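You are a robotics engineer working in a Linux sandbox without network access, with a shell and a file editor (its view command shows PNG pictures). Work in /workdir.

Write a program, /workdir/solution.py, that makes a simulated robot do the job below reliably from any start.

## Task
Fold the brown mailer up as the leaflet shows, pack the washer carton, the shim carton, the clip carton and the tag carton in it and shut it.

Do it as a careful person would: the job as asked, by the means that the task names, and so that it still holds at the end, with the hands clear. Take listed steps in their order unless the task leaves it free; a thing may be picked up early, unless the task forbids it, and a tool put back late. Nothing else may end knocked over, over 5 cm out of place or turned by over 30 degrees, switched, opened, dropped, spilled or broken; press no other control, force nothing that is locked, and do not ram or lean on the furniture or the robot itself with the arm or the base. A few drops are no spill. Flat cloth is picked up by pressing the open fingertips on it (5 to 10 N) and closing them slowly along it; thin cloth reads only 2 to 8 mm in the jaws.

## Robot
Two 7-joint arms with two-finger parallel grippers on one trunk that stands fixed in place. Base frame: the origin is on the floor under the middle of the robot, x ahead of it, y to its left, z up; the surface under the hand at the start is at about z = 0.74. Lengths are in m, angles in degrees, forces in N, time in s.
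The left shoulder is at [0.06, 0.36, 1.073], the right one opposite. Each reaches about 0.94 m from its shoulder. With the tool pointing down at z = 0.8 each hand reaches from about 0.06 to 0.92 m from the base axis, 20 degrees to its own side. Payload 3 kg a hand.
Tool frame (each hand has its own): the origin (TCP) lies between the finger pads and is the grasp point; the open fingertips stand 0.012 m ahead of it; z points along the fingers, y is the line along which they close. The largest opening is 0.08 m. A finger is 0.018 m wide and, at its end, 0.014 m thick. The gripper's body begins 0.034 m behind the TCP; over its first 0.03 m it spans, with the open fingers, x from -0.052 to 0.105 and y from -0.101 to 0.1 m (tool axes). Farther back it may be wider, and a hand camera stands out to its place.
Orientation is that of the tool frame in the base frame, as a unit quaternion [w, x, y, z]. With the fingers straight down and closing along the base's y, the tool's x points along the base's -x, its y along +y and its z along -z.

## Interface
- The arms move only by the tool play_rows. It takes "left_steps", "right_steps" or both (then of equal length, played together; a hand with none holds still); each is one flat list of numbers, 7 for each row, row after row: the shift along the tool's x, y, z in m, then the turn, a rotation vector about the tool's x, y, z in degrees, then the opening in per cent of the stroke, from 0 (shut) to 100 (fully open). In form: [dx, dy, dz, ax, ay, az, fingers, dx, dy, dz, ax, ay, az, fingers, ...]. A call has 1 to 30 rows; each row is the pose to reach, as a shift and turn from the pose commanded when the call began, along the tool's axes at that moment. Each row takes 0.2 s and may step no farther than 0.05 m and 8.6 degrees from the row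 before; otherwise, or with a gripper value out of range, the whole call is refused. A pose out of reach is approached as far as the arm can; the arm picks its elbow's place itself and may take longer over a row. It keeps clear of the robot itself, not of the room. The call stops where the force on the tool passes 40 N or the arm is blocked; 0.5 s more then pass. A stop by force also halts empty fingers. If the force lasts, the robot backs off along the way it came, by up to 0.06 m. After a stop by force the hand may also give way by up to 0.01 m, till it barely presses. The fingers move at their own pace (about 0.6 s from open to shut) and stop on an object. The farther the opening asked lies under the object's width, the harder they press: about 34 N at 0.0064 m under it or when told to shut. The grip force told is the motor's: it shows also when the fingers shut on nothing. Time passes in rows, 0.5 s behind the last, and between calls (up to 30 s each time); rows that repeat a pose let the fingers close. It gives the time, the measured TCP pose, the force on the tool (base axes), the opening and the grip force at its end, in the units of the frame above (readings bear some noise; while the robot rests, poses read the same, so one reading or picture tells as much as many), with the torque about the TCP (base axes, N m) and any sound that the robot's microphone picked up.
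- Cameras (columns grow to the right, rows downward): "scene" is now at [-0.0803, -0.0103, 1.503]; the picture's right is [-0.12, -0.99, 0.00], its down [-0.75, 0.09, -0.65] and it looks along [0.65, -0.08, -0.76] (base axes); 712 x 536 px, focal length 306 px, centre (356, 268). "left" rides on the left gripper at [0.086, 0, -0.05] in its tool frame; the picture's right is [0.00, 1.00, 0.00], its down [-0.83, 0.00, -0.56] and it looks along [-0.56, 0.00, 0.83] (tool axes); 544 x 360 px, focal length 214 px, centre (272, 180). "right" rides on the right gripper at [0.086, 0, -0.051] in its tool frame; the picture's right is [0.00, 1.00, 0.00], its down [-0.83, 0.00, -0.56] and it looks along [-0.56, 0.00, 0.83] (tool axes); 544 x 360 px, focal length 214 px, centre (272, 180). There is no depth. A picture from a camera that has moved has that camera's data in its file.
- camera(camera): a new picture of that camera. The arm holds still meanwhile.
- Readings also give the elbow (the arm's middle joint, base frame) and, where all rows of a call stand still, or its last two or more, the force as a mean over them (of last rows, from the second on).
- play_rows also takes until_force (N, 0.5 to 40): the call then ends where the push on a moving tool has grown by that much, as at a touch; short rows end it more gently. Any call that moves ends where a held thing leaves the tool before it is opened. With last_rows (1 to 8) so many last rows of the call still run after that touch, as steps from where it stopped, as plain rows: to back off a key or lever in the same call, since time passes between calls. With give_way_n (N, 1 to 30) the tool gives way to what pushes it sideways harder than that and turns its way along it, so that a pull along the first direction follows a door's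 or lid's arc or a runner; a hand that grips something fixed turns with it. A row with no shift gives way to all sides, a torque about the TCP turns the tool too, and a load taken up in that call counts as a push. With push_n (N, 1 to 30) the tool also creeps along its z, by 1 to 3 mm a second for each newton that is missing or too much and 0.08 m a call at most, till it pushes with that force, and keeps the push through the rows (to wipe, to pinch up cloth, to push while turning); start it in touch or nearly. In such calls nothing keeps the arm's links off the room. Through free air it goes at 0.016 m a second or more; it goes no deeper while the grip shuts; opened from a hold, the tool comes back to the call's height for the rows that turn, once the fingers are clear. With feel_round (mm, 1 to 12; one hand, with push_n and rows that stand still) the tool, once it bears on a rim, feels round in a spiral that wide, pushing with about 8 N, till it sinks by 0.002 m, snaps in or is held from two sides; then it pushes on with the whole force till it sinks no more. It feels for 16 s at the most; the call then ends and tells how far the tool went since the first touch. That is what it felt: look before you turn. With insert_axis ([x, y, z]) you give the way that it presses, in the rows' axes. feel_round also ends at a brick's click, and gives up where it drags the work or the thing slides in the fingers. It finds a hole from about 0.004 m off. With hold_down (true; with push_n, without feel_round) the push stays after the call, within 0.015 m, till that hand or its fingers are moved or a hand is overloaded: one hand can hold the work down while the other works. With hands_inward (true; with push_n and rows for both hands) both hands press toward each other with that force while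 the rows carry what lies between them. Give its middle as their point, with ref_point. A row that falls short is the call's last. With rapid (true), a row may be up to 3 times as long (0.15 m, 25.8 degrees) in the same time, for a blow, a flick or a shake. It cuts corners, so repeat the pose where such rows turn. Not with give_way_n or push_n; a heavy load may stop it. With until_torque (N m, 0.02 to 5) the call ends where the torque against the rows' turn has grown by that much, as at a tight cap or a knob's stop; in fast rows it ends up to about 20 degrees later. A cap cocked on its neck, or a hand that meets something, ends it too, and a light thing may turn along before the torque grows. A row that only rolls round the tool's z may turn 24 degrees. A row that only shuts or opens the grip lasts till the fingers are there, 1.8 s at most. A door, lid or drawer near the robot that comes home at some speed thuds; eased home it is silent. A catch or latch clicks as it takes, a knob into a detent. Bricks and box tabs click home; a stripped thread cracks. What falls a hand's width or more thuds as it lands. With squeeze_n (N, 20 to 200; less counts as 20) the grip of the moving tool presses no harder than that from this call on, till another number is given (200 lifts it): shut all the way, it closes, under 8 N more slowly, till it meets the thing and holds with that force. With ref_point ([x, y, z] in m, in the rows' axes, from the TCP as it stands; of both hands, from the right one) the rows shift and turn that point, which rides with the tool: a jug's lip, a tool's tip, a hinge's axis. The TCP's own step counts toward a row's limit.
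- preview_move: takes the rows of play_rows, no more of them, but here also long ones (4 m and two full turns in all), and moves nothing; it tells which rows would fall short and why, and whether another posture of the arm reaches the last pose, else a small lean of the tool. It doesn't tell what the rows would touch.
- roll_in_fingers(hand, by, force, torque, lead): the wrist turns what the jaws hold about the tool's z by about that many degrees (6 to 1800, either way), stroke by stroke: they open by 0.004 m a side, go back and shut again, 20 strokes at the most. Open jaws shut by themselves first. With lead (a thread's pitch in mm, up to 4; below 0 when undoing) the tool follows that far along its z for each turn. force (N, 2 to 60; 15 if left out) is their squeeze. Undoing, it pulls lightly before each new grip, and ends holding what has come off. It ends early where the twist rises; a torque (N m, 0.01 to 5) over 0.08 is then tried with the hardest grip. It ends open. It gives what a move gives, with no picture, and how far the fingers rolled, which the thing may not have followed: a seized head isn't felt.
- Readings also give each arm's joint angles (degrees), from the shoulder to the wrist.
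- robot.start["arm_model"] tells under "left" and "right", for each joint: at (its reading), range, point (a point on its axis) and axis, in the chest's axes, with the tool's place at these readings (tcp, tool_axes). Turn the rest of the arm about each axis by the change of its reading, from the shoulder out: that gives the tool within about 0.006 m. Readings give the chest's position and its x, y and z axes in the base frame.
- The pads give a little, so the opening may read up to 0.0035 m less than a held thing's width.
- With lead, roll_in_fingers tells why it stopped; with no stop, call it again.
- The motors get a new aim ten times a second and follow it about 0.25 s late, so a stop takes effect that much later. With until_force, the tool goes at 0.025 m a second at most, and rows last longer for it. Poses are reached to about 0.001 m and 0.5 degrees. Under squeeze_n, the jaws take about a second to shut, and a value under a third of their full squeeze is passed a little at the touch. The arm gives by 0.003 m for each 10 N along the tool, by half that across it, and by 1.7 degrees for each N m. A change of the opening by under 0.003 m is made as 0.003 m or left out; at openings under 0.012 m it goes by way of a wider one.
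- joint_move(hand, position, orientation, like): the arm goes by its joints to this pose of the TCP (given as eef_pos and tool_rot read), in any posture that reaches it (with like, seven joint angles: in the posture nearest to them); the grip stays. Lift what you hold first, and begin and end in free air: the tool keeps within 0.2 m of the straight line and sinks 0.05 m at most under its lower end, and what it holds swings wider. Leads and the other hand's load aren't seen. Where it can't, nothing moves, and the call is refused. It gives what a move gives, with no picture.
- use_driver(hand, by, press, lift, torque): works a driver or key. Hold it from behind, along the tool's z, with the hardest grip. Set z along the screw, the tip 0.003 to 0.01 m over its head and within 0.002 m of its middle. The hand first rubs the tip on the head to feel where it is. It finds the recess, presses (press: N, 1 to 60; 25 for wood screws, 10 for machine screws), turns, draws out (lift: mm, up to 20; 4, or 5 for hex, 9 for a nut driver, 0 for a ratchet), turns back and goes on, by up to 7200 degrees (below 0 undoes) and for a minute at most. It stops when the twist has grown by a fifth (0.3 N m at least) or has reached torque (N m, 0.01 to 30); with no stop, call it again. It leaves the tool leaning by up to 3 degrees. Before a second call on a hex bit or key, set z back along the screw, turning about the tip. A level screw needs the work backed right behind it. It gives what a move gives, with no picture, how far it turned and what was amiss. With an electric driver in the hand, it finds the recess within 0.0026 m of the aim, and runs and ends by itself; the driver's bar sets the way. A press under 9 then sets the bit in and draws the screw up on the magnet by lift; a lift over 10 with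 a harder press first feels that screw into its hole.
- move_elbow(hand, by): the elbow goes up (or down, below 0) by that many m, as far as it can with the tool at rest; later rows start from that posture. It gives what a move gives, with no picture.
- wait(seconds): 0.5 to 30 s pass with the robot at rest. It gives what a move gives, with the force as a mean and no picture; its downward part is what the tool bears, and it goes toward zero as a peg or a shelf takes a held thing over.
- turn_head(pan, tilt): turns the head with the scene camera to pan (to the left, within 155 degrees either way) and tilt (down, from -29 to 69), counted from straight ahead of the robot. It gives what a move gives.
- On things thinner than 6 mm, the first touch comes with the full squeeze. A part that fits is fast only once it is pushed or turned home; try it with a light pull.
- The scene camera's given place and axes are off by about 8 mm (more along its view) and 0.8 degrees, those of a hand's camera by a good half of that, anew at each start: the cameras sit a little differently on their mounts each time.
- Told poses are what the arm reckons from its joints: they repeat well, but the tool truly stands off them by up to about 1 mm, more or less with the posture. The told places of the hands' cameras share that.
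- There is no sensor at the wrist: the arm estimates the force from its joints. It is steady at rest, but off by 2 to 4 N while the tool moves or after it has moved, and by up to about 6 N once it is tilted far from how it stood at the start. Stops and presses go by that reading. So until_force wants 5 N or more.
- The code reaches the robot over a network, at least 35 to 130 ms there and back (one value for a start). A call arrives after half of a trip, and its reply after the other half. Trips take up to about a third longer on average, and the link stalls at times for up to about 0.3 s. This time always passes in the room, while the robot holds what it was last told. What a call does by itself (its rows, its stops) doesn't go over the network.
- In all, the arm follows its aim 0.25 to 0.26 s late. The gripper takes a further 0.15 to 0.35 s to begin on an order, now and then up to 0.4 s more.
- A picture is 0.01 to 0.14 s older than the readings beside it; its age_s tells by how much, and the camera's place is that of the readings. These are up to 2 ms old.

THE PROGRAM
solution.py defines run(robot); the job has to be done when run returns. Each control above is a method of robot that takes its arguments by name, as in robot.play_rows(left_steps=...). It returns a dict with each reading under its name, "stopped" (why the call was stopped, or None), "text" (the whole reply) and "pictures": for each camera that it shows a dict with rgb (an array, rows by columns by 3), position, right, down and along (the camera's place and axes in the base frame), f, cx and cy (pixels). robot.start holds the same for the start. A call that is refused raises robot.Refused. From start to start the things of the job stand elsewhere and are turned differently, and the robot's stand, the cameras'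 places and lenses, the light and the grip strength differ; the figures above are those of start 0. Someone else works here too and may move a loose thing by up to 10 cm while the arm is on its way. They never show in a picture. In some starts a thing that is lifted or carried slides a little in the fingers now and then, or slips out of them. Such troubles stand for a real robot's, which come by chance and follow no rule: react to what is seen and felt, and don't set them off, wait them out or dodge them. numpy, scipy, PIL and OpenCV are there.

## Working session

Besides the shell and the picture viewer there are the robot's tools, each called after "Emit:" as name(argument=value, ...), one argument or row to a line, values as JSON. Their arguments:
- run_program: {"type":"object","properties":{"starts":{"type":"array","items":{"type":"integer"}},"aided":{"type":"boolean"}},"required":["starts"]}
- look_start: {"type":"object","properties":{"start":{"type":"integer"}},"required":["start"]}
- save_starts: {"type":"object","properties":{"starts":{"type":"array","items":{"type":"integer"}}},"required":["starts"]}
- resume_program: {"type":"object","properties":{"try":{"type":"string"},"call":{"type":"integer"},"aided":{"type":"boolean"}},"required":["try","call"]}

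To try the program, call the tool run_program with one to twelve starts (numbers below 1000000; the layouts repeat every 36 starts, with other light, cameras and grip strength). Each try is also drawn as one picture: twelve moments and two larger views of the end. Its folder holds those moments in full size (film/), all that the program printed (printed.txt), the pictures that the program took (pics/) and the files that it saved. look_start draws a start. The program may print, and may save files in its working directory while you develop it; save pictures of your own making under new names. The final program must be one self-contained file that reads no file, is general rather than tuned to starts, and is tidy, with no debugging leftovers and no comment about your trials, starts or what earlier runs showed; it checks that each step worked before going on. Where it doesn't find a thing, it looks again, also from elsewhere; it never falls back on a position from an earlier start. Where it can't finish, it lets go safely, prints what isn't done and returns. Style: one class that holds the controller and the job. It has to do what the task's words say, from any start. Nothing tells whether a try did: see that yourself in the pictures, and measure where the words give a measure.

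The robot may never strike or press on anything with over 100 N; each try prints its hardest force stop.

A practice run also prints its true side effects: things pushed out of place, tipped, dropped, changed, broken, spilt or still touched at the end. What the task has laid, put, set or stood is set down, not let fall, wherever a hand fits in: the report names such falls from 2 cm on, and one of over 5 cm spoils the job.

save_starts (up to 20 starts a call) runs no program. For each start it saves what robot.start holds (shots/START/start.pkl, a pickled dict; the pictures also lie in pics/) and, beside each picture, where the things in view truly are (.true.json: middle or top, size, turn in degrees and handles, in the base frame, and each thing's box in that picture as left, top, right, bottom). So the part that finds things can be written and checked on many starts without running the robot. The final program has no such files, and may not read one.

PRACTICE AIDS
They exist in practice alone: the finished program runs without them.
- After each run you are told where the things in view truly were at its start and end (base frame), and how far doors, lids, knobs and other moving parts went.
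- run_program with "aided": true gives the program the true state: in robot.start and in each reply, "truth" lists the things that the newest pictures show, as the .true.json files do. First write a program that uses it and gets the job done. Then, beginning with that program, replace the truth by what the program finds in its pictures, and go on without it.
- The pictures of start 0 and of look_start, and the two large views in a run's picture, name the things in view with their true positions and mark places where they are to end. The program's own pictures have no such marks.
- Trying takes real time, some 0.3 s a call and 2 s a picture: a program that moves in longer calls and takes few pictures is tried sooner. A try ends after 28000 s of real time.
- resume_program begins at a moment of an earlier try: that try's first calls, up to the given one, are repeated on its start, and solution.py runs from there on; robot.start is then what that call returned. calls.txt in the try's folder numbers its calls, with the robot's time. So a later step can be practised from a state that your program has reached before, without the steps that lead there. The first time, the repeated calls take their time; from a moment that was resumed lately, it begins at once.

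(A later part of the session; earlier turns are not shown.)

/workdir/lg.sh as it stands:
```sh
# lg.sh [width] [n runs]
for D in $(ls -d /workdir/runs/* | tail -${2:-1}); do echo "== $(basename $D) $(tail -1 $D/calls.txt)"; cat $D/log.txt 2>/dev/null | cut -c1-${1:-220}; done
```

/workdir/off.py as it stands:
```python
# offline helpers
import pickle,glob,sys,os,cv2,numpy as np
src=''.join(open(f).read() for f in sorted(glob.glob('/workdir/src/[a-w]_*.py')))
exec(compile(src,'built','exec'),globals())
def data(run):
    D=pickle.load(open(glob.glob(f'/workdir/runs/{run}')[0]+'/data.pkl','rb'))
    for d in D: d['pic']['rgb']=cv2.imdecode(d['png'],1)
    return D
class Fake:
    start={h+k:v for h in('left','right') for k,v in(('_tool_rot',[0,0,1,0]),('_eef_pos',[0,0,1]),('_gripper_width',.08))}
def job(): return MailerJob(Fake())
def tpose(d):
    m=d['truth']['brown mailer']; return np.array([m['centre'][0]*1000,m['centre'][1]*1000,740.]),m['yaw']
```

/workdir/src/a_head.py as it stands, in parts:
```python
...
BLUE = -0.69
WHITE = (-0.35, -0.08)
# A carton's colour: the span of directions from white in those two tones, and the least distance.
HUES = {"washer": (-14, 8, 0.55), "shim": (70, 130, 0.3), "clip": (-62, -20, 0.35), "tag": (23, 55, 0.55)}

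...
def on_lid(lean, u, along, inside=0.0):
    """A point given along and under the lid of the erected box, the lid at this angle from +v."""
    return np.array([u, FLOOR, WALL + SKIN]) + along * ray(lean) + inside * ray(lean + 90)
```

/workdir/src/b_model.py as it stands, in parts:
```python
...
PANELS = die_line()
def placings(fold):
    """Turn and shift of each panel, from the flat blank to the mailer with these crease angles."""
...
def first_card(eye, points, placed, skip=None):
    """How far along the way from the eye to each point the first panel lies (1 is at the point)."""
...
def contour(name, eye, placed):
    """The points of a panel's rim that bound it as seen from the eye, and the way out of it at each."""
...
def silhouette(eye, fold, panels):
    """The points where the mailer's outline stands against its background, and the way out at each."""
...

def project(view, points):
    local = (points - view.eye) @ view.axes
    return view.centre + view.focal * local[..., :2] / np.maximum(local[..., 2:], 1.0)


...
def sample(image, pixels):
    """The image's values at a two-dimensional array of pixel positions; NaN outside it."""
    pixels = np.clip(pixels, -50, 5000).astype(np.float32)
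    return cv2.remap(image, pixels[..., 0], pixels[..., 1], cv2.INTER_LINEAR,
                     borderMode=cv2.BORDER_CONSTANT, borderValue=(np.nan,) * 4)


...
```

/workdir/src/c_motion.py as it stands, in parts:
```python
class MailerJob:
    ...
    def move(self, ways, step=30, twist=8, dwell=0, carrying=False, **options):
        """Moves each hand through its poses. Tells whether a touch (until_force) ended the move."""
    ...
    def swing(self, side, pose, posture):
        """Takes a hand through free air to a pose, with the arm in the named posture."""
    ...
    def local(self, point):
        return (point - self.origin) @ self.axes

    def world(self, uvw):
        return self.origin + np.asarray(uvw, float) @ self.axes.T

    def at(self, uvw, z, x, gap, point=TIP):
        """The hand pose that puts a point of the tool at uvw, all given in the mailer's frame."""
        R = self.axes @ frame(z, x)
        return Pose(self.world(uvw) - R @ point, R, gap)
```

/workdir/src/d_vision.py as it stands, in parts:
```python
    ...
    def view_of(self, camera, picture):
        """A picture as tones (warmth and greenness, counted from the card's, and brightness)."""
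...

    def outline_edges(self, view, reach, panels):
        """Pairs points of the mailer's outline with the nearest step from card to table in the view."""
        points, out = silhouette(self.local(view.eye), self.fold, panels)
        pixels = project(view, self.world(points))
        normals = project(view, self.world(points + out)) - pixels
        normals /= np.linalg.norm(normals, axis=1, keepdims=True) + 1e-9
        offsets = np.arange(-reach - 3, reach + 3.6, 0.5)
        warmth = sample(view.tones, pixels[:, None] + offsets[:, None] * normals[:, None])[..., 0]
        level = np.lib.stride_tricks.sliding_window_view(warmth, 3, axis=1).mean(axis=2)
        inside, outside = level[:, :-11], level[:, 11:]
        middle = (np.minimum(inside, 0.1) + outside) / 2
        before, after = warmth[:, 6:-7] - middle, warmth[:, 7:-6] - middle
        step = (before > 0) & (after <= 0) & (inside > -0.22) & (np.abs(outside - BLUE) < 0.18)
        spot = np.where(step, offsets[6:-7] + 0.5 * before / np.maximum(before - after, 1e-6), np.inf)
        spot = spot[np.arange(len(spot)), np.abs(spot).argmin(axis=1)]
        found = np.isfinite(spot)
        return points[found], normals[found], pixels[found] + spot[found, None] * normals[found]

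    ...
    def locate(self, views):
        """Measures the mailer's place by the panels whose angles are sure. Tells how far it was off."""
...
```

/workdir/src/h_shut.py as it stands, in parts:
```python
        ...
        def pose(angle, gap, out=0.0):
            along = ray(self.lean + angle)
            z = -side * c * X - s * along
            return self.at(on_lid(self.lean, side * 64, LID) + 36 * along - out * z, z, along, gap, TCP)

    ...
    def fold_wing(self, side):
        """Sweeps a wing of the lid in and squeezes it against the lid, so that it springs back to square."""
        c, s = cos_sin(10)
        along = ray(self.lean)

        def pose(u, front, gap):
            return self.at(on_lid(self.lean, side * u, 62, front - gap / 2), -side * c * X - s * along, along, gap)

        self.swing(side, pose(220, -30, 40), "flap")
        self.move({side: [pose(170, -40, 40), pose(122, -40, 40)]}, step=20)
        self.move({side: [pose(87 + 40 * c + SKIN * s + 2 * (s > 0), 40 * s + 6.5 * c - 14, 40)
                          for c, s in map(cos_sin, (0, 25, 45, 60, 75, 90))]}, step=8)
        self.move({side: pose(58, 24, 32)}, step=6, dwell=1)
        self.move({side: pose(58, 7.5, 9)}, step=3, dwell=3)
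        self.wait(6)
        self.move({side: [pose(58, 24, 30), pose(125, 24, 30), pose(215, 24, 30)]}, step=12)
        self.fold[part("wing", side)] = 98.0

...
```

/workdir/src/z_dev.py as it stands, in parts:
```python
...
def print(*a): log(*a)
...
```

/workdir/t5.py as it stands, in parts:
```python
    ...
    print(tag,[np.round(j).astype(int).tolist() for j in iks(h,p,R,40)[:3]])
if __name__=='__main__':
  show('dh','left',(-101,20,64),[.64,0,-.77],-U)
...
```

Emit:
resume_program(
  try="054_start5",
  call=293,
  aided=true,
)

```text
start 5: the program ran to its end; ended at 571 s after 17 calls; force stops 0; side effects: mailer left side is still touched; mailer left inner is still touched; picture: runs/059_start5/film.png
truly, at the start (base frame, m): brown mailer middle [0.513, 0.038, 0.741], turned -110.0 degrees; washer carton middle [0.429, 0.309, 0.749], turned -153.0 degrees; brown mailer inside top [0.517, 0.037, 0.743], turned -110.0 degrees; shim carton middle [0.552, 0.308, 0.749], turned 14.0 degrees; clip carton middle [0.512, -0.276, 0.749], turned 121.0 degrees; tag carton middle [0.604, -0.276, 0.749], turned 23.0 degrees; brown mailer left inner wall middle [0.581, 0.225, 0.741], turned to 0.0 degrees (shut 90.0, open 0.0); brown mailer right back ear middle [0.555, -0.106, 0.741], turned to 0.0 degrees (shut 90.0, open 0.0); brown mailer right lid wing middle [0.644, -0.127, 0.741], turned to 0.0 degrees (shut 90.0, open 0.0); brown mailer left wall top middle [0.569, 0.193, 0.741], turned to 0.0 degrees (shut 90.0, open 0.0); brown mailer right inner wall middle [0.445, -0.149, 0.741], turned to 0.0 degrees (shut 90.0, open 0.0); knurled nut middle [0.488, -0.415, 0.749], turned -90.0 degrees; heel block middle [0.648,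 -0.42, 0.75], turned -90.0 degrees; brown mailer right wall top middle [0.456, -0.117, 0.741], turned to 0.0 degrees (shut 90.0, open 0.0); brown mailer left outer wall middle [0.557, 0.16, 0.741], turned to -0.0 degrees (shut 90.0, open 0.0); clamp strap middle [0.563, -0.45, 0.746], turned -90.0 degrees
truly, at the end (base frame, m): brown mailer middle [0.447, 0.002, 0.742], turned -89.0 degrees; washer carton middle [0.465, 0.004, 0.752], turned -179.0 degrees; brown mailer inside top [0.451, 0.002, 0.743], turned -89.0 degrees; shim carton middle [0.466, 0.042, 0.752], turned 2.0 degrees; clip carton middle [0.468, -0.037, 0.752], turned -179.0 degrees; tag carton middle [0.414, 0.001, 0.76], turned 91.0 degrees; brown mailer left front ear middle [0.412, 0.096, 0.772], turned to 89.6 degrees (shut 90.0, open 0.0); brown mailer left inner wall middle [0.444, 0.094, 0.774], turned to 92.8 degrees (shut 90.0, open 0.0); brown mailer left outer wall middle [0.444, 0.1, 0.773], turned to 90.0 degrees (shut 90.0, open 0.0); brown mailer left wall top middle [0.444, 0.097, 0.805], turned to 87.7 degrees (shut 90.0, open 0.0); brown mailer front wall middle [0.387, 0.001, 0.773], turned to 89.9 degrees (shut 90.0, open 0.0); brown mailer back wall middle [0.506, 0.003, 0.773], turned to 89.7 degrees (shut 90.0, open 0.0); brown mailer right lid wing middle [0.51, -0.08, 0.867], turned to 98.2 degrees (shut 90.0, open 0.0); brown mailer right wall top middle [0.449, -0.093, 0.805], turned to 88.3 degrees (shut 90.0, open 0.0); brown mailer lid middle [0.529, 0.004, 0.857], turned to -23.4 degrees (shut 90.0, open 0.0); brown mailer right outer wall middle [0.449, -0.097, 0.773], turned to 89.6 degrees (shut 90.0, open 0.0)
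truly, parts that move: brown mailer left inner wall turns from 90 (shut) to 0 (open) degrees: 0 at the start, 0 to 92.8 on the way, 92.8 at the end; brown mailer right back ear turns from 90 (shut) to 0 (open) degrees: 0 at the start, 0 to 0 on the way, 0 at the end; brown mailer right lid wing turns from 90 (shut) to 0 (open) degrees: 0 at the start, -1 to 167.4 on the way, 98.2 at the end; brown mailer left wall top turns from 90 (shut) to 0 (open) degrees: 0 at the start, 0 to 88.4 on the way, 87.7 at the end; brown mailer right inner wall turns from 90 (shut) to 0 (open) degrees: 0 at the start, 0 to 91 on the way, 91 at the end; brown mailer right wall top turns from 90 (shut) to 0 (open) degrees: 0 at the start, 0 to 88.3 on the way, 88.3 at the end; brown mailer left outer wall turns from 90 (shut) to 0 (open) degrees: -0 at the start, -0 to 90.4 on the way, 90 at the end; brown mailer left front ear turns from 90 (shut) to 0 (open) degrees: 89.6 at the start, 89.6 to 90 on the way, 89.6 at the end
```

```bash
cd /workdir; sh lg.sh
```

```text
== 059_start5 310 571.3 s play_rows
545 folds lid=-24.5 tuck=64.8 | m[-1, -1, 1] 0 t0 bw=90 fw=90 lbe=90 lfe=90 liw=92 low=90 lwt=88 l=-24
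in lid -24.5? wing -1.0 yaw -89.0 u126 front-28 g39.8 F[1, 0, -1]
(125, -7, 40) lid -24.5? wing 2.7 yaw -89.0 u125 front-8 g39.7 F[-1, 1, -2]
(125, 15, 40) lid -24.5? wing 10.3 yaw -90.0 u125 front14 g39.5 F[-1, 3, -4]
(121, 28, 44) lid -24.5? wing 22.5 yaw -90.0 u122 front27 g43.1 F[0, 3, -4]
(111, 37, 52) lid -24.5? wing 46.6 yaw -89.0 u112 front36 g51.8 F[2, 1, -2]
(99, 42, 56) lid -24.5? wing 67.0 yaw -89.0 u100 front41 g55.8 F[1, 0, -2]
(87, 43, 56) lid -10.8 wing 88.0 yaw -89.0 u88 front41 g55.8 F[2, 0, -2]
(72, 38, 50) lid -16.4 wing 121.0 yaw -88.0 u73 front37 g49.8 F[2, -1, 0]
(58, 28, 38) lid -26.1 wing 136.4 yaw -88.0 u60 front27 g37.9 F[2, -1, 1]
sq lid -25.9 wing 167.4 yaw -89.0 u59 front7 g9.4 F[0, -1, 0]
end lid -23.4 wing 98.2 yaw -89.0 u216 front24 g30.4 F[-1, 0, 0]
```

```bash
cd /workdir && python3 - <<'E'
s=open('src/h_shut.py').read()
a=s.index('        def pose(u, front, gap):'); b=s.index('        self.move({side: pose(58, 7.5, 9)}')
s=s[:a]+'''        def pose(u, front, gap):
            return self.at(on_lid(self.lean, side * u, 50, front - gap / 2), -side * c * X - s * along, along, gap)

        self.swing(side, pose(220, -20, 40), "flap")
        self.move({side: [pose(170, -28, 40), pose(125, -28, 40)]}, step=20)
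        sweep = ((125, 15, 40), (121, 28, 44), (111, 37, 52), (99, 42, 56), (87, 43, 56), (72, 38, 50), (58, 28, 38))
        self.move({side: [pose(*stage) for stage in sweep]}, step=7, dwell=1)
'''+s[b:]
open('src/h_shut.py','w').write(s)
E
cat > t12.py <<'E'
from off import *
D=data('054_start12')
L=[d for d in D if 'inspect' in d['tag'] or 'size_up' in d['tag']]
print([(d['n'],d['cam'],d['tag'].split('<')[1]) for d in L])
ims=[cv2.resize(d['pic']['rgb'],(408,270),interpolation=cv2.INTER_AREA) for d in L][1:]
while len(ims)%4: ims.append(ims[0]*0)
cv2.imwrite('m1.png',np.vstack([np.hstack(ims[i:i+4]) for i in range(0,len(ims),4)])[:,:,::-1])
E
python3 t12.py
```

```text
[(77, 'right', 'raise_front'), (117, 'right', 'build_side'), (132, 'right', 'build_side'), (161, 'left', 'build_side'), (176, 'left', 'build_side'), (196, 'left', 'size_up'), (198, 'right', 'size_up'), (199, 'scene', 'g'), (267, 'left', 'size_up'), (269, 'right', 'size_up'), (270, 'scene', 'g'), (285, 'right', 'flaps'), (296, 'left', 'size_up'), (298, 'right', 'size_up'), (299, 'scene', 'g'), (314, 'left', 'size_up'), (316, 'right', 'size_up'), (317, 'scene', 'g'), (334, 'right', 'closing'), (350, 'left', 'size_up'), (352, 'right', 'size_up'), (353, 'scene', 'g')]
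```

View /workdir/m1.png

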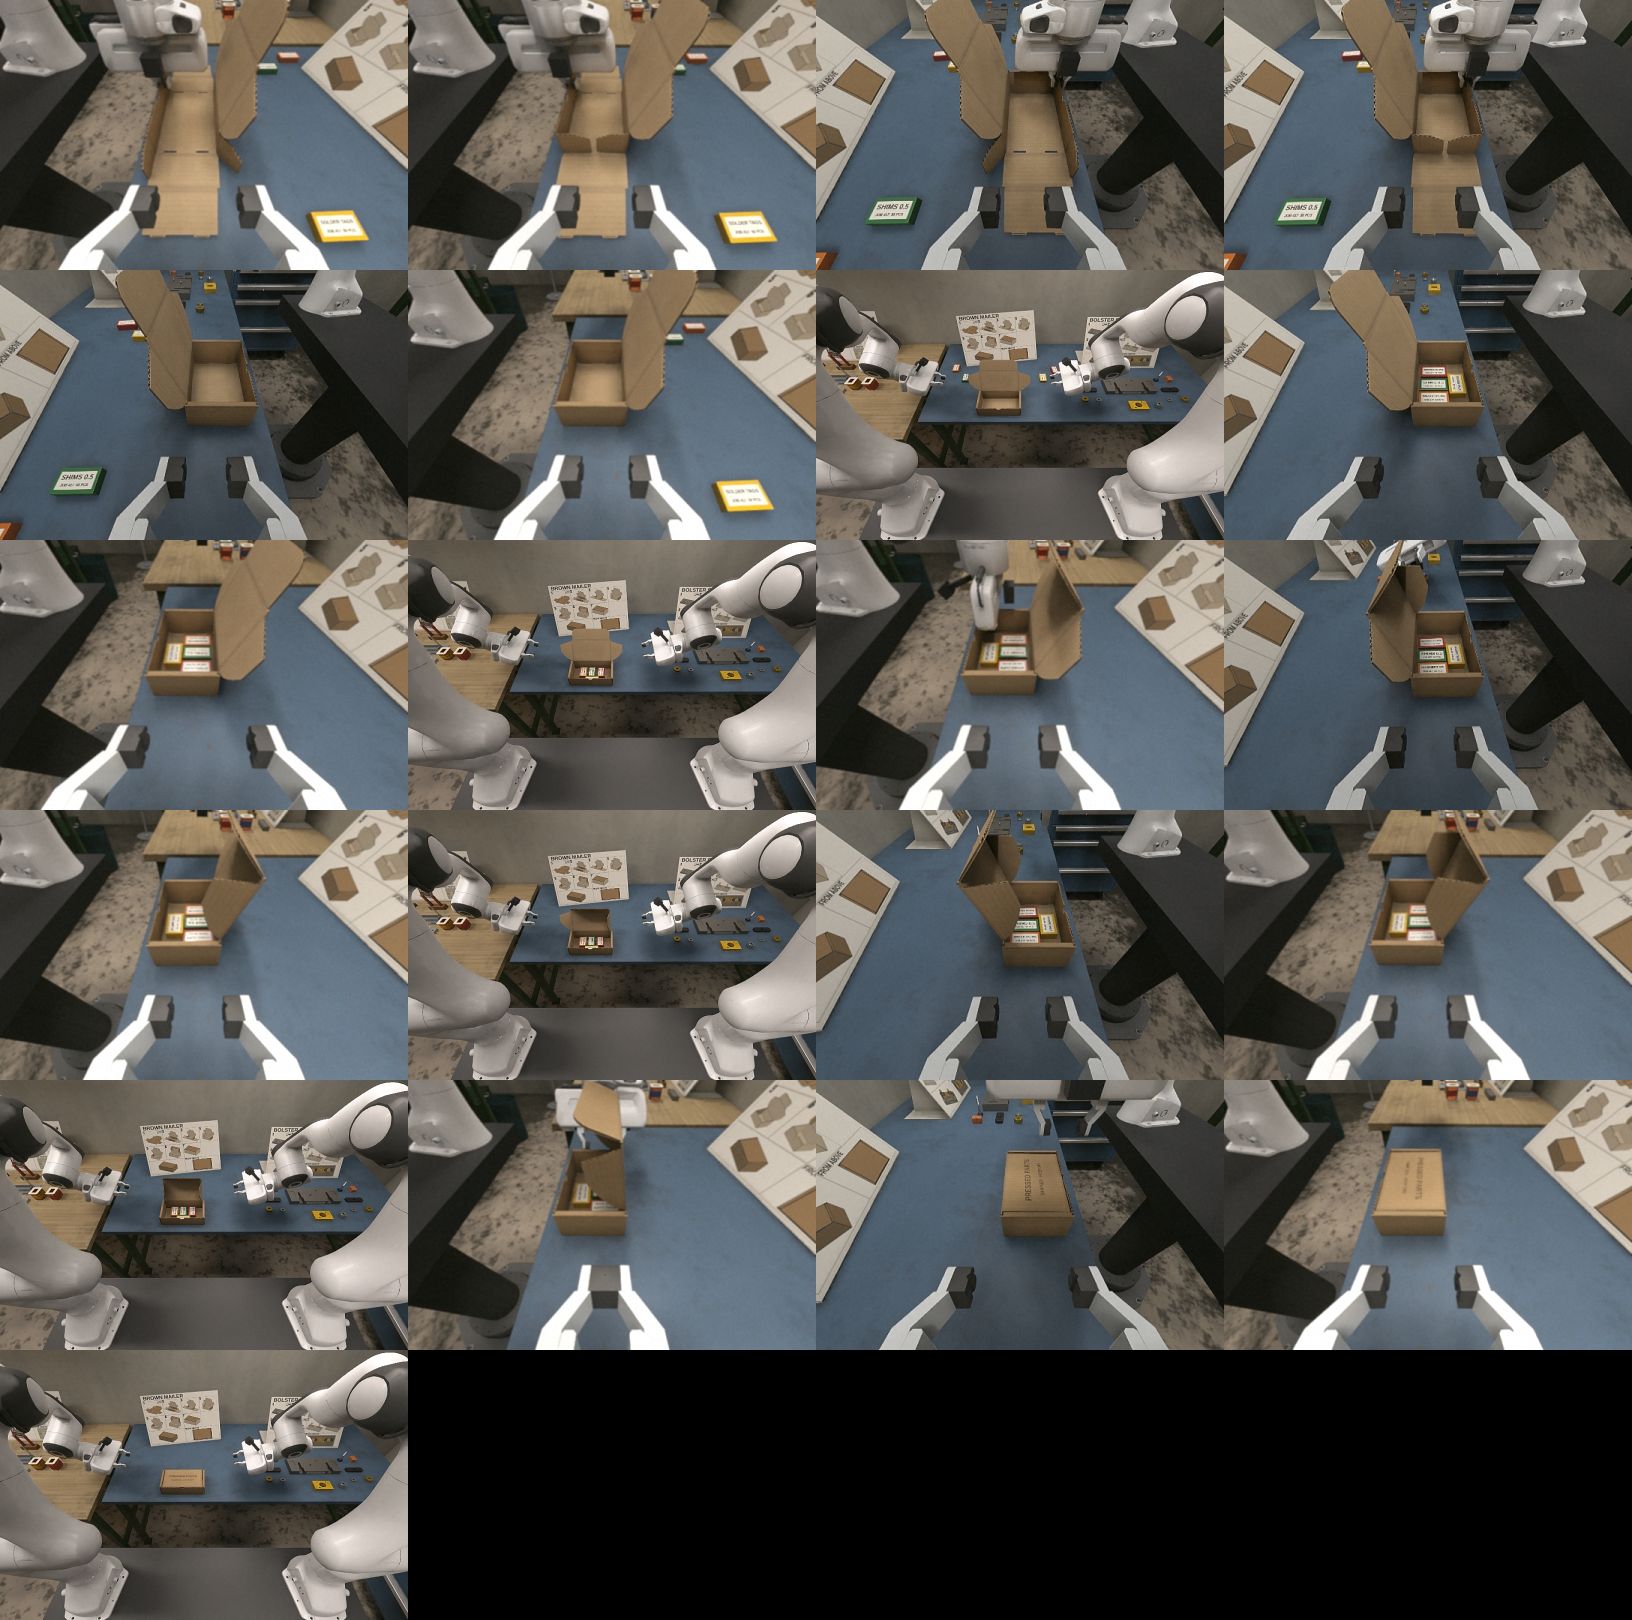

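```bash
cd /workdir && cat >> src/d_vision.py <<'E'

    def read_fold(self, views, name, angles):
        """Measures a crease: keeps the angle at which the panels that it moves lie best on the views' edges."""
        moved = [other for other in PANELS if name in (other, PANELS[other].parent)]
        offsets = np.arange(-3.0, 3.1)

        def evidence(angle):
            placed, total = placings({**self.fold, name: angle}), 0.0
            for view in views:
                points, out = visible_contour(self.local(view.eye), placed, moved)
                if len(points):
                    _, _, tones = self.across(view, points, out, offsets)
                    steps = np.linalg.norm((tones[:, 2:] - tones[:, :-2]) * EDGE_WEIGHTS, axis=2)
                    sharp = np.minimum(steps, 1)[:, 1:4] @ (0.25, 0.5, 0.25)
                    total += np.nansum(sharp - 0.45 - (tones[:, 0, 0] < -0.3))
            return total

        self.fold[name] = float(max(angles, key=evidence))
        return self.fold[name]
E
python3 - <<'E'
s=open('/workdir/src/d_vision.py').read()
old=s[s.index("    def outline_edges"):s.index("        level = np.lib")]
new='''    def across(self, view, points, out, offsets):
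        """Pixels and normals of outline points, and the tones on short lines across the outline there."""
        pixels = project(view, self.world(points))
        normals = project(view, self.world(points + out)) - pixels
        normals /= np.linalg.norm(normals, axis=1, keepdims=True) + 1e-9
        return pixels, normals, sample(view.tones, pixels[:, None] + offsets[:, None] * normals[:, None])

    def outline_edges(self, view, reach, panels):
        """Pairs points of the mailer's outline with the nearest step from card to table in the view."""
        points, out = silhouette(self.local(view.eye), self.fold, panels)
        offsets = np.arange(-reach - 3, reach + 3.6, 0.5)
        pixels, normals, tones = self.across(view, points, out, offsets)
        warmth = tones[..., 0]
'''
open('/workdir/src/d_vision.py','w').write(s.replace(old,new))
s=open('/workdir/src/b_model.py').read()
s=s.replace('''def project(view, points):''','''def visible_contour(eye, placed, panels):
    """The points of these panels' rims that the eye sees and that no other panel continues."""
    found = []
    for name in panels:
        points, out = contour(name, eye, placed)
        seen = (first_card(eye, points, placed, name) > 1) & (first_card(eye, points + 3 * out, placed, name) > 1.03)
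        found.append((points[seen], out[seen]))
    return map(np.concatenate, zip(*found))


def project(view, points):''')
open('/workdir/src/b_model.py','w').write(s)
s=open('/workdir/src/a_head.py').read()
s=s.replace("WHITE = (-0.35, -0.08)\n","WHITE = (-0.35, -0.08)\nEDGE_WEIGHTS = np.array([4.0, 2.0, 6.0])\n")
open('/workdir/src/a_head.py','w').write(s)
E
cat > t13.py <<'E'
from off import *
import time
runs=sys.argv[1:] or ['054_start12','054_start16','054_start5','054_start1']
RNG={'back':np.arange(64,104,1.),'lid':np.arange(-50,100,1.5),'tuck':np.arange(-15,130,3.),'wing':np.arange(-15,130,3.),'ear':np.arange(-60,125,3.)}
def groups(run):
    D=data(run); G=[]
    for i,d in enumerate(D):
        if 'inspect' not in d['tag'] or 'raise_front' in d['tag']: continue
        if 'size_up' in d['tag']:
            if d['cam']=='left': G.append(D[i:i+3])
        else: G.append([d])
    return G
def setup(g):
    j=job(); d=g[-1]; j.origin,j.yaw,j.fold,j.locked=d['origin'].copy(),d['yaw'],dict(d['fold']),d['locked']
    V=[]
    for d in g:
        j.mount[d['cam']]=d['mount']; j.tint[d['cam']]=d['tint']; V.append(j.view_of(d['cam'],d['pic']))
    j.locate(V); return j,V
if __name__=='__main__':
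  for run in runs:
    for g in groups(run):
        j,V=setup(g); T=g[-1]['tfold']; sd='+' if g[0]['cam']=='right' else '-'
        names=['back','lid','back ear'+sd,'front ear'+sd] if len(j.locked)<8 else ['lid','tuck','wing+','wing-']
        t0=time.time(); o=''
        for n in names+names[:1]:
            a=j.read_fold(V,n,RNG[n.split()[-1].rstrip('+-')]); fr=any(n.rstrip('+-').replace('wing','lid wing') in k for d in g for k in d['fresh'])
            o+=f" {n}={a:.0f}/{T.get(n,np.nan):.0f}{'!' if abs(a-T.get(n,a))>6 else ''}"
        print(run[4:],g[0]['n'],len(g),o,f'{time.time()-t0:.1f}s')
E
python3 t13.py
```

```text
start12 117 1  back=96/90! lid=-28/-17! back ear+=-39/-37 front ear+=0/0 back=96/90! 1.0s
start12 132 1  back=88/88 lid=-20/-19 back ear+=93/92 front ear+=93/90 back=88/88 1.2s
start12 161 1  back=96/88! lid=-30/-20! back ear-=-36/-33 front ear-=0/0 back=98/88! 1.1s
start12 176 1  back=96/90 lid=-28/-20! back ear-=90/90 front ear-=87/88 back=96/90 1.0s
start12 196 3  lid=-18/-20 tuck=0/0 wing+=3/0 wing-=3/1 lid=-18/-20 3.5s
start12 267 3  lid=-24/-24 tuck=3/-0 wing+=3/0 wing-=3/1 lid=-24/-24 3.6s
start12 285 1  lid=-22/-24 tuck=66/64 wing+=-6/-1 wing-=0/1 lid=-22/-24 1.2s
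start12 296 3  lid=-20/-22 tuck=63/64 wing+=102/100 wing-=0/1 lid=-20/-22 3.5s
start12 314 3  lid=-22/-23 tuck=66/64 wing+=102/100 wing-=99/100 lid=-22/-23 3.6s
start12 334 1  lid=7/5 tuck=66/64 wing+=99/100 wing-=0/100! lid=7/5 1.2s
start12 350 3  lid=86/92 tuck=72/88! wing+=75/100! wing-=63/100! lid=86/92 3.5s
start16 107 1  back=96/90! lid=-24/-13! back ear+=-39/-36 front ear+=0/0 back=96/90! 1.1s
start16 122 1  back=87/88 lid=-16/-15 back ear+=93/91 front ear+=96/90! back=87/88 1.2s
start16 145 1  back=97/88! lid=97/-15! back ear-=-36/-30! front ear-=0/0 back=90/88 1.1s
start16 160 1  back=89/90 lid=-16/-15 back ear-=87/89 front ear-=93/91 back=89/90 1.1s
start16 184 3  lid=-14/-15 tuck=-3/-0 wing+=0/-0 wing-=0/0 lid=-14/-15 3.8s
start16 262 3  lid=-18/-19 tuck=0/-0 wing+=0/-0 wing-=0/0 lid=-18/-19 3.6s
start16 280 1  lid=-18/-19 tuck=66/65 wing+=-3/-1 wing-=3/0 lid=-18/-19 1.3s
start16 291 3  lid=-18/-20 tuck=66/64 wing+=96/99 wing-=0/0 lid=-18/-20 3.5s
start16 309 3  lid=-18/-20 tuck=63/64 wing+=96/99 wing-=93/99! lid=-18/-20 3.6s
start16 328 1  lid=7/5 tuck=63/64 wing+=99/99 wing-=108/99! lid=7/5 1.2s
start16 343 3  lid=86/92 tuck=72/88! wing+=63/99! wing-=66/99! lid=86/92 3.5s
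start5 135 1  back=98/90! lid=96/-17! back ear+=-42/-36 front ear+=0/0 back=92/90 1.1s
start5 150 1  back=86/87 lid=-17/-19 back ear+=90/90 front ear+=93/90 back=86/87 1.1s
start5 173 1  back=95/88! lid=-30/-19! back ear-=-33/-30 front ear-=0/0 back=97/88! 1.1s
start5 188 1  back=96/90 lid=-29/-19! back ear-=90/89 front ear-=90/89 back=91/90 1.1s
start5 211 3  lid=-18/-19 tuck=3/0 wing+=3/1 wing-=3/0 lid=-18/-19 3.6s
start5 277 3  lid=-24/-25 tuck=0/-1 wing+=3/1 wing-=3/0 lid=-24/-25 3.6s
start5 295 1  lid=-22/-24 tuck=63/65 wing+=-6/-1 wing-=0/0 lid=-22/-24 1.3s
start5 306 3  lid=-18/-22 tuck=69/63 wing+=63/64 wing-=0/0 lid=-18/-22 3.5s
start5 324 3  lid=-22/-24 tuck=63/63 wing+=63/64 wing-=93/98 lid=-22/-24 3.7s
start5 343 1  lid=7/5 tuck=63/63 wing+=63/61 wing-=117/98! lid=7/5 1.3s
start1 128 1  back=98/88! lid=94/-18! back ear+=-42/-35! front ear+=0/0 back=99/88! 1.1s
start1 143 1  back=86/87 lid=-20/-20 back ear+=90/90 front ear+=93/90 back=86/87 1.1s
```

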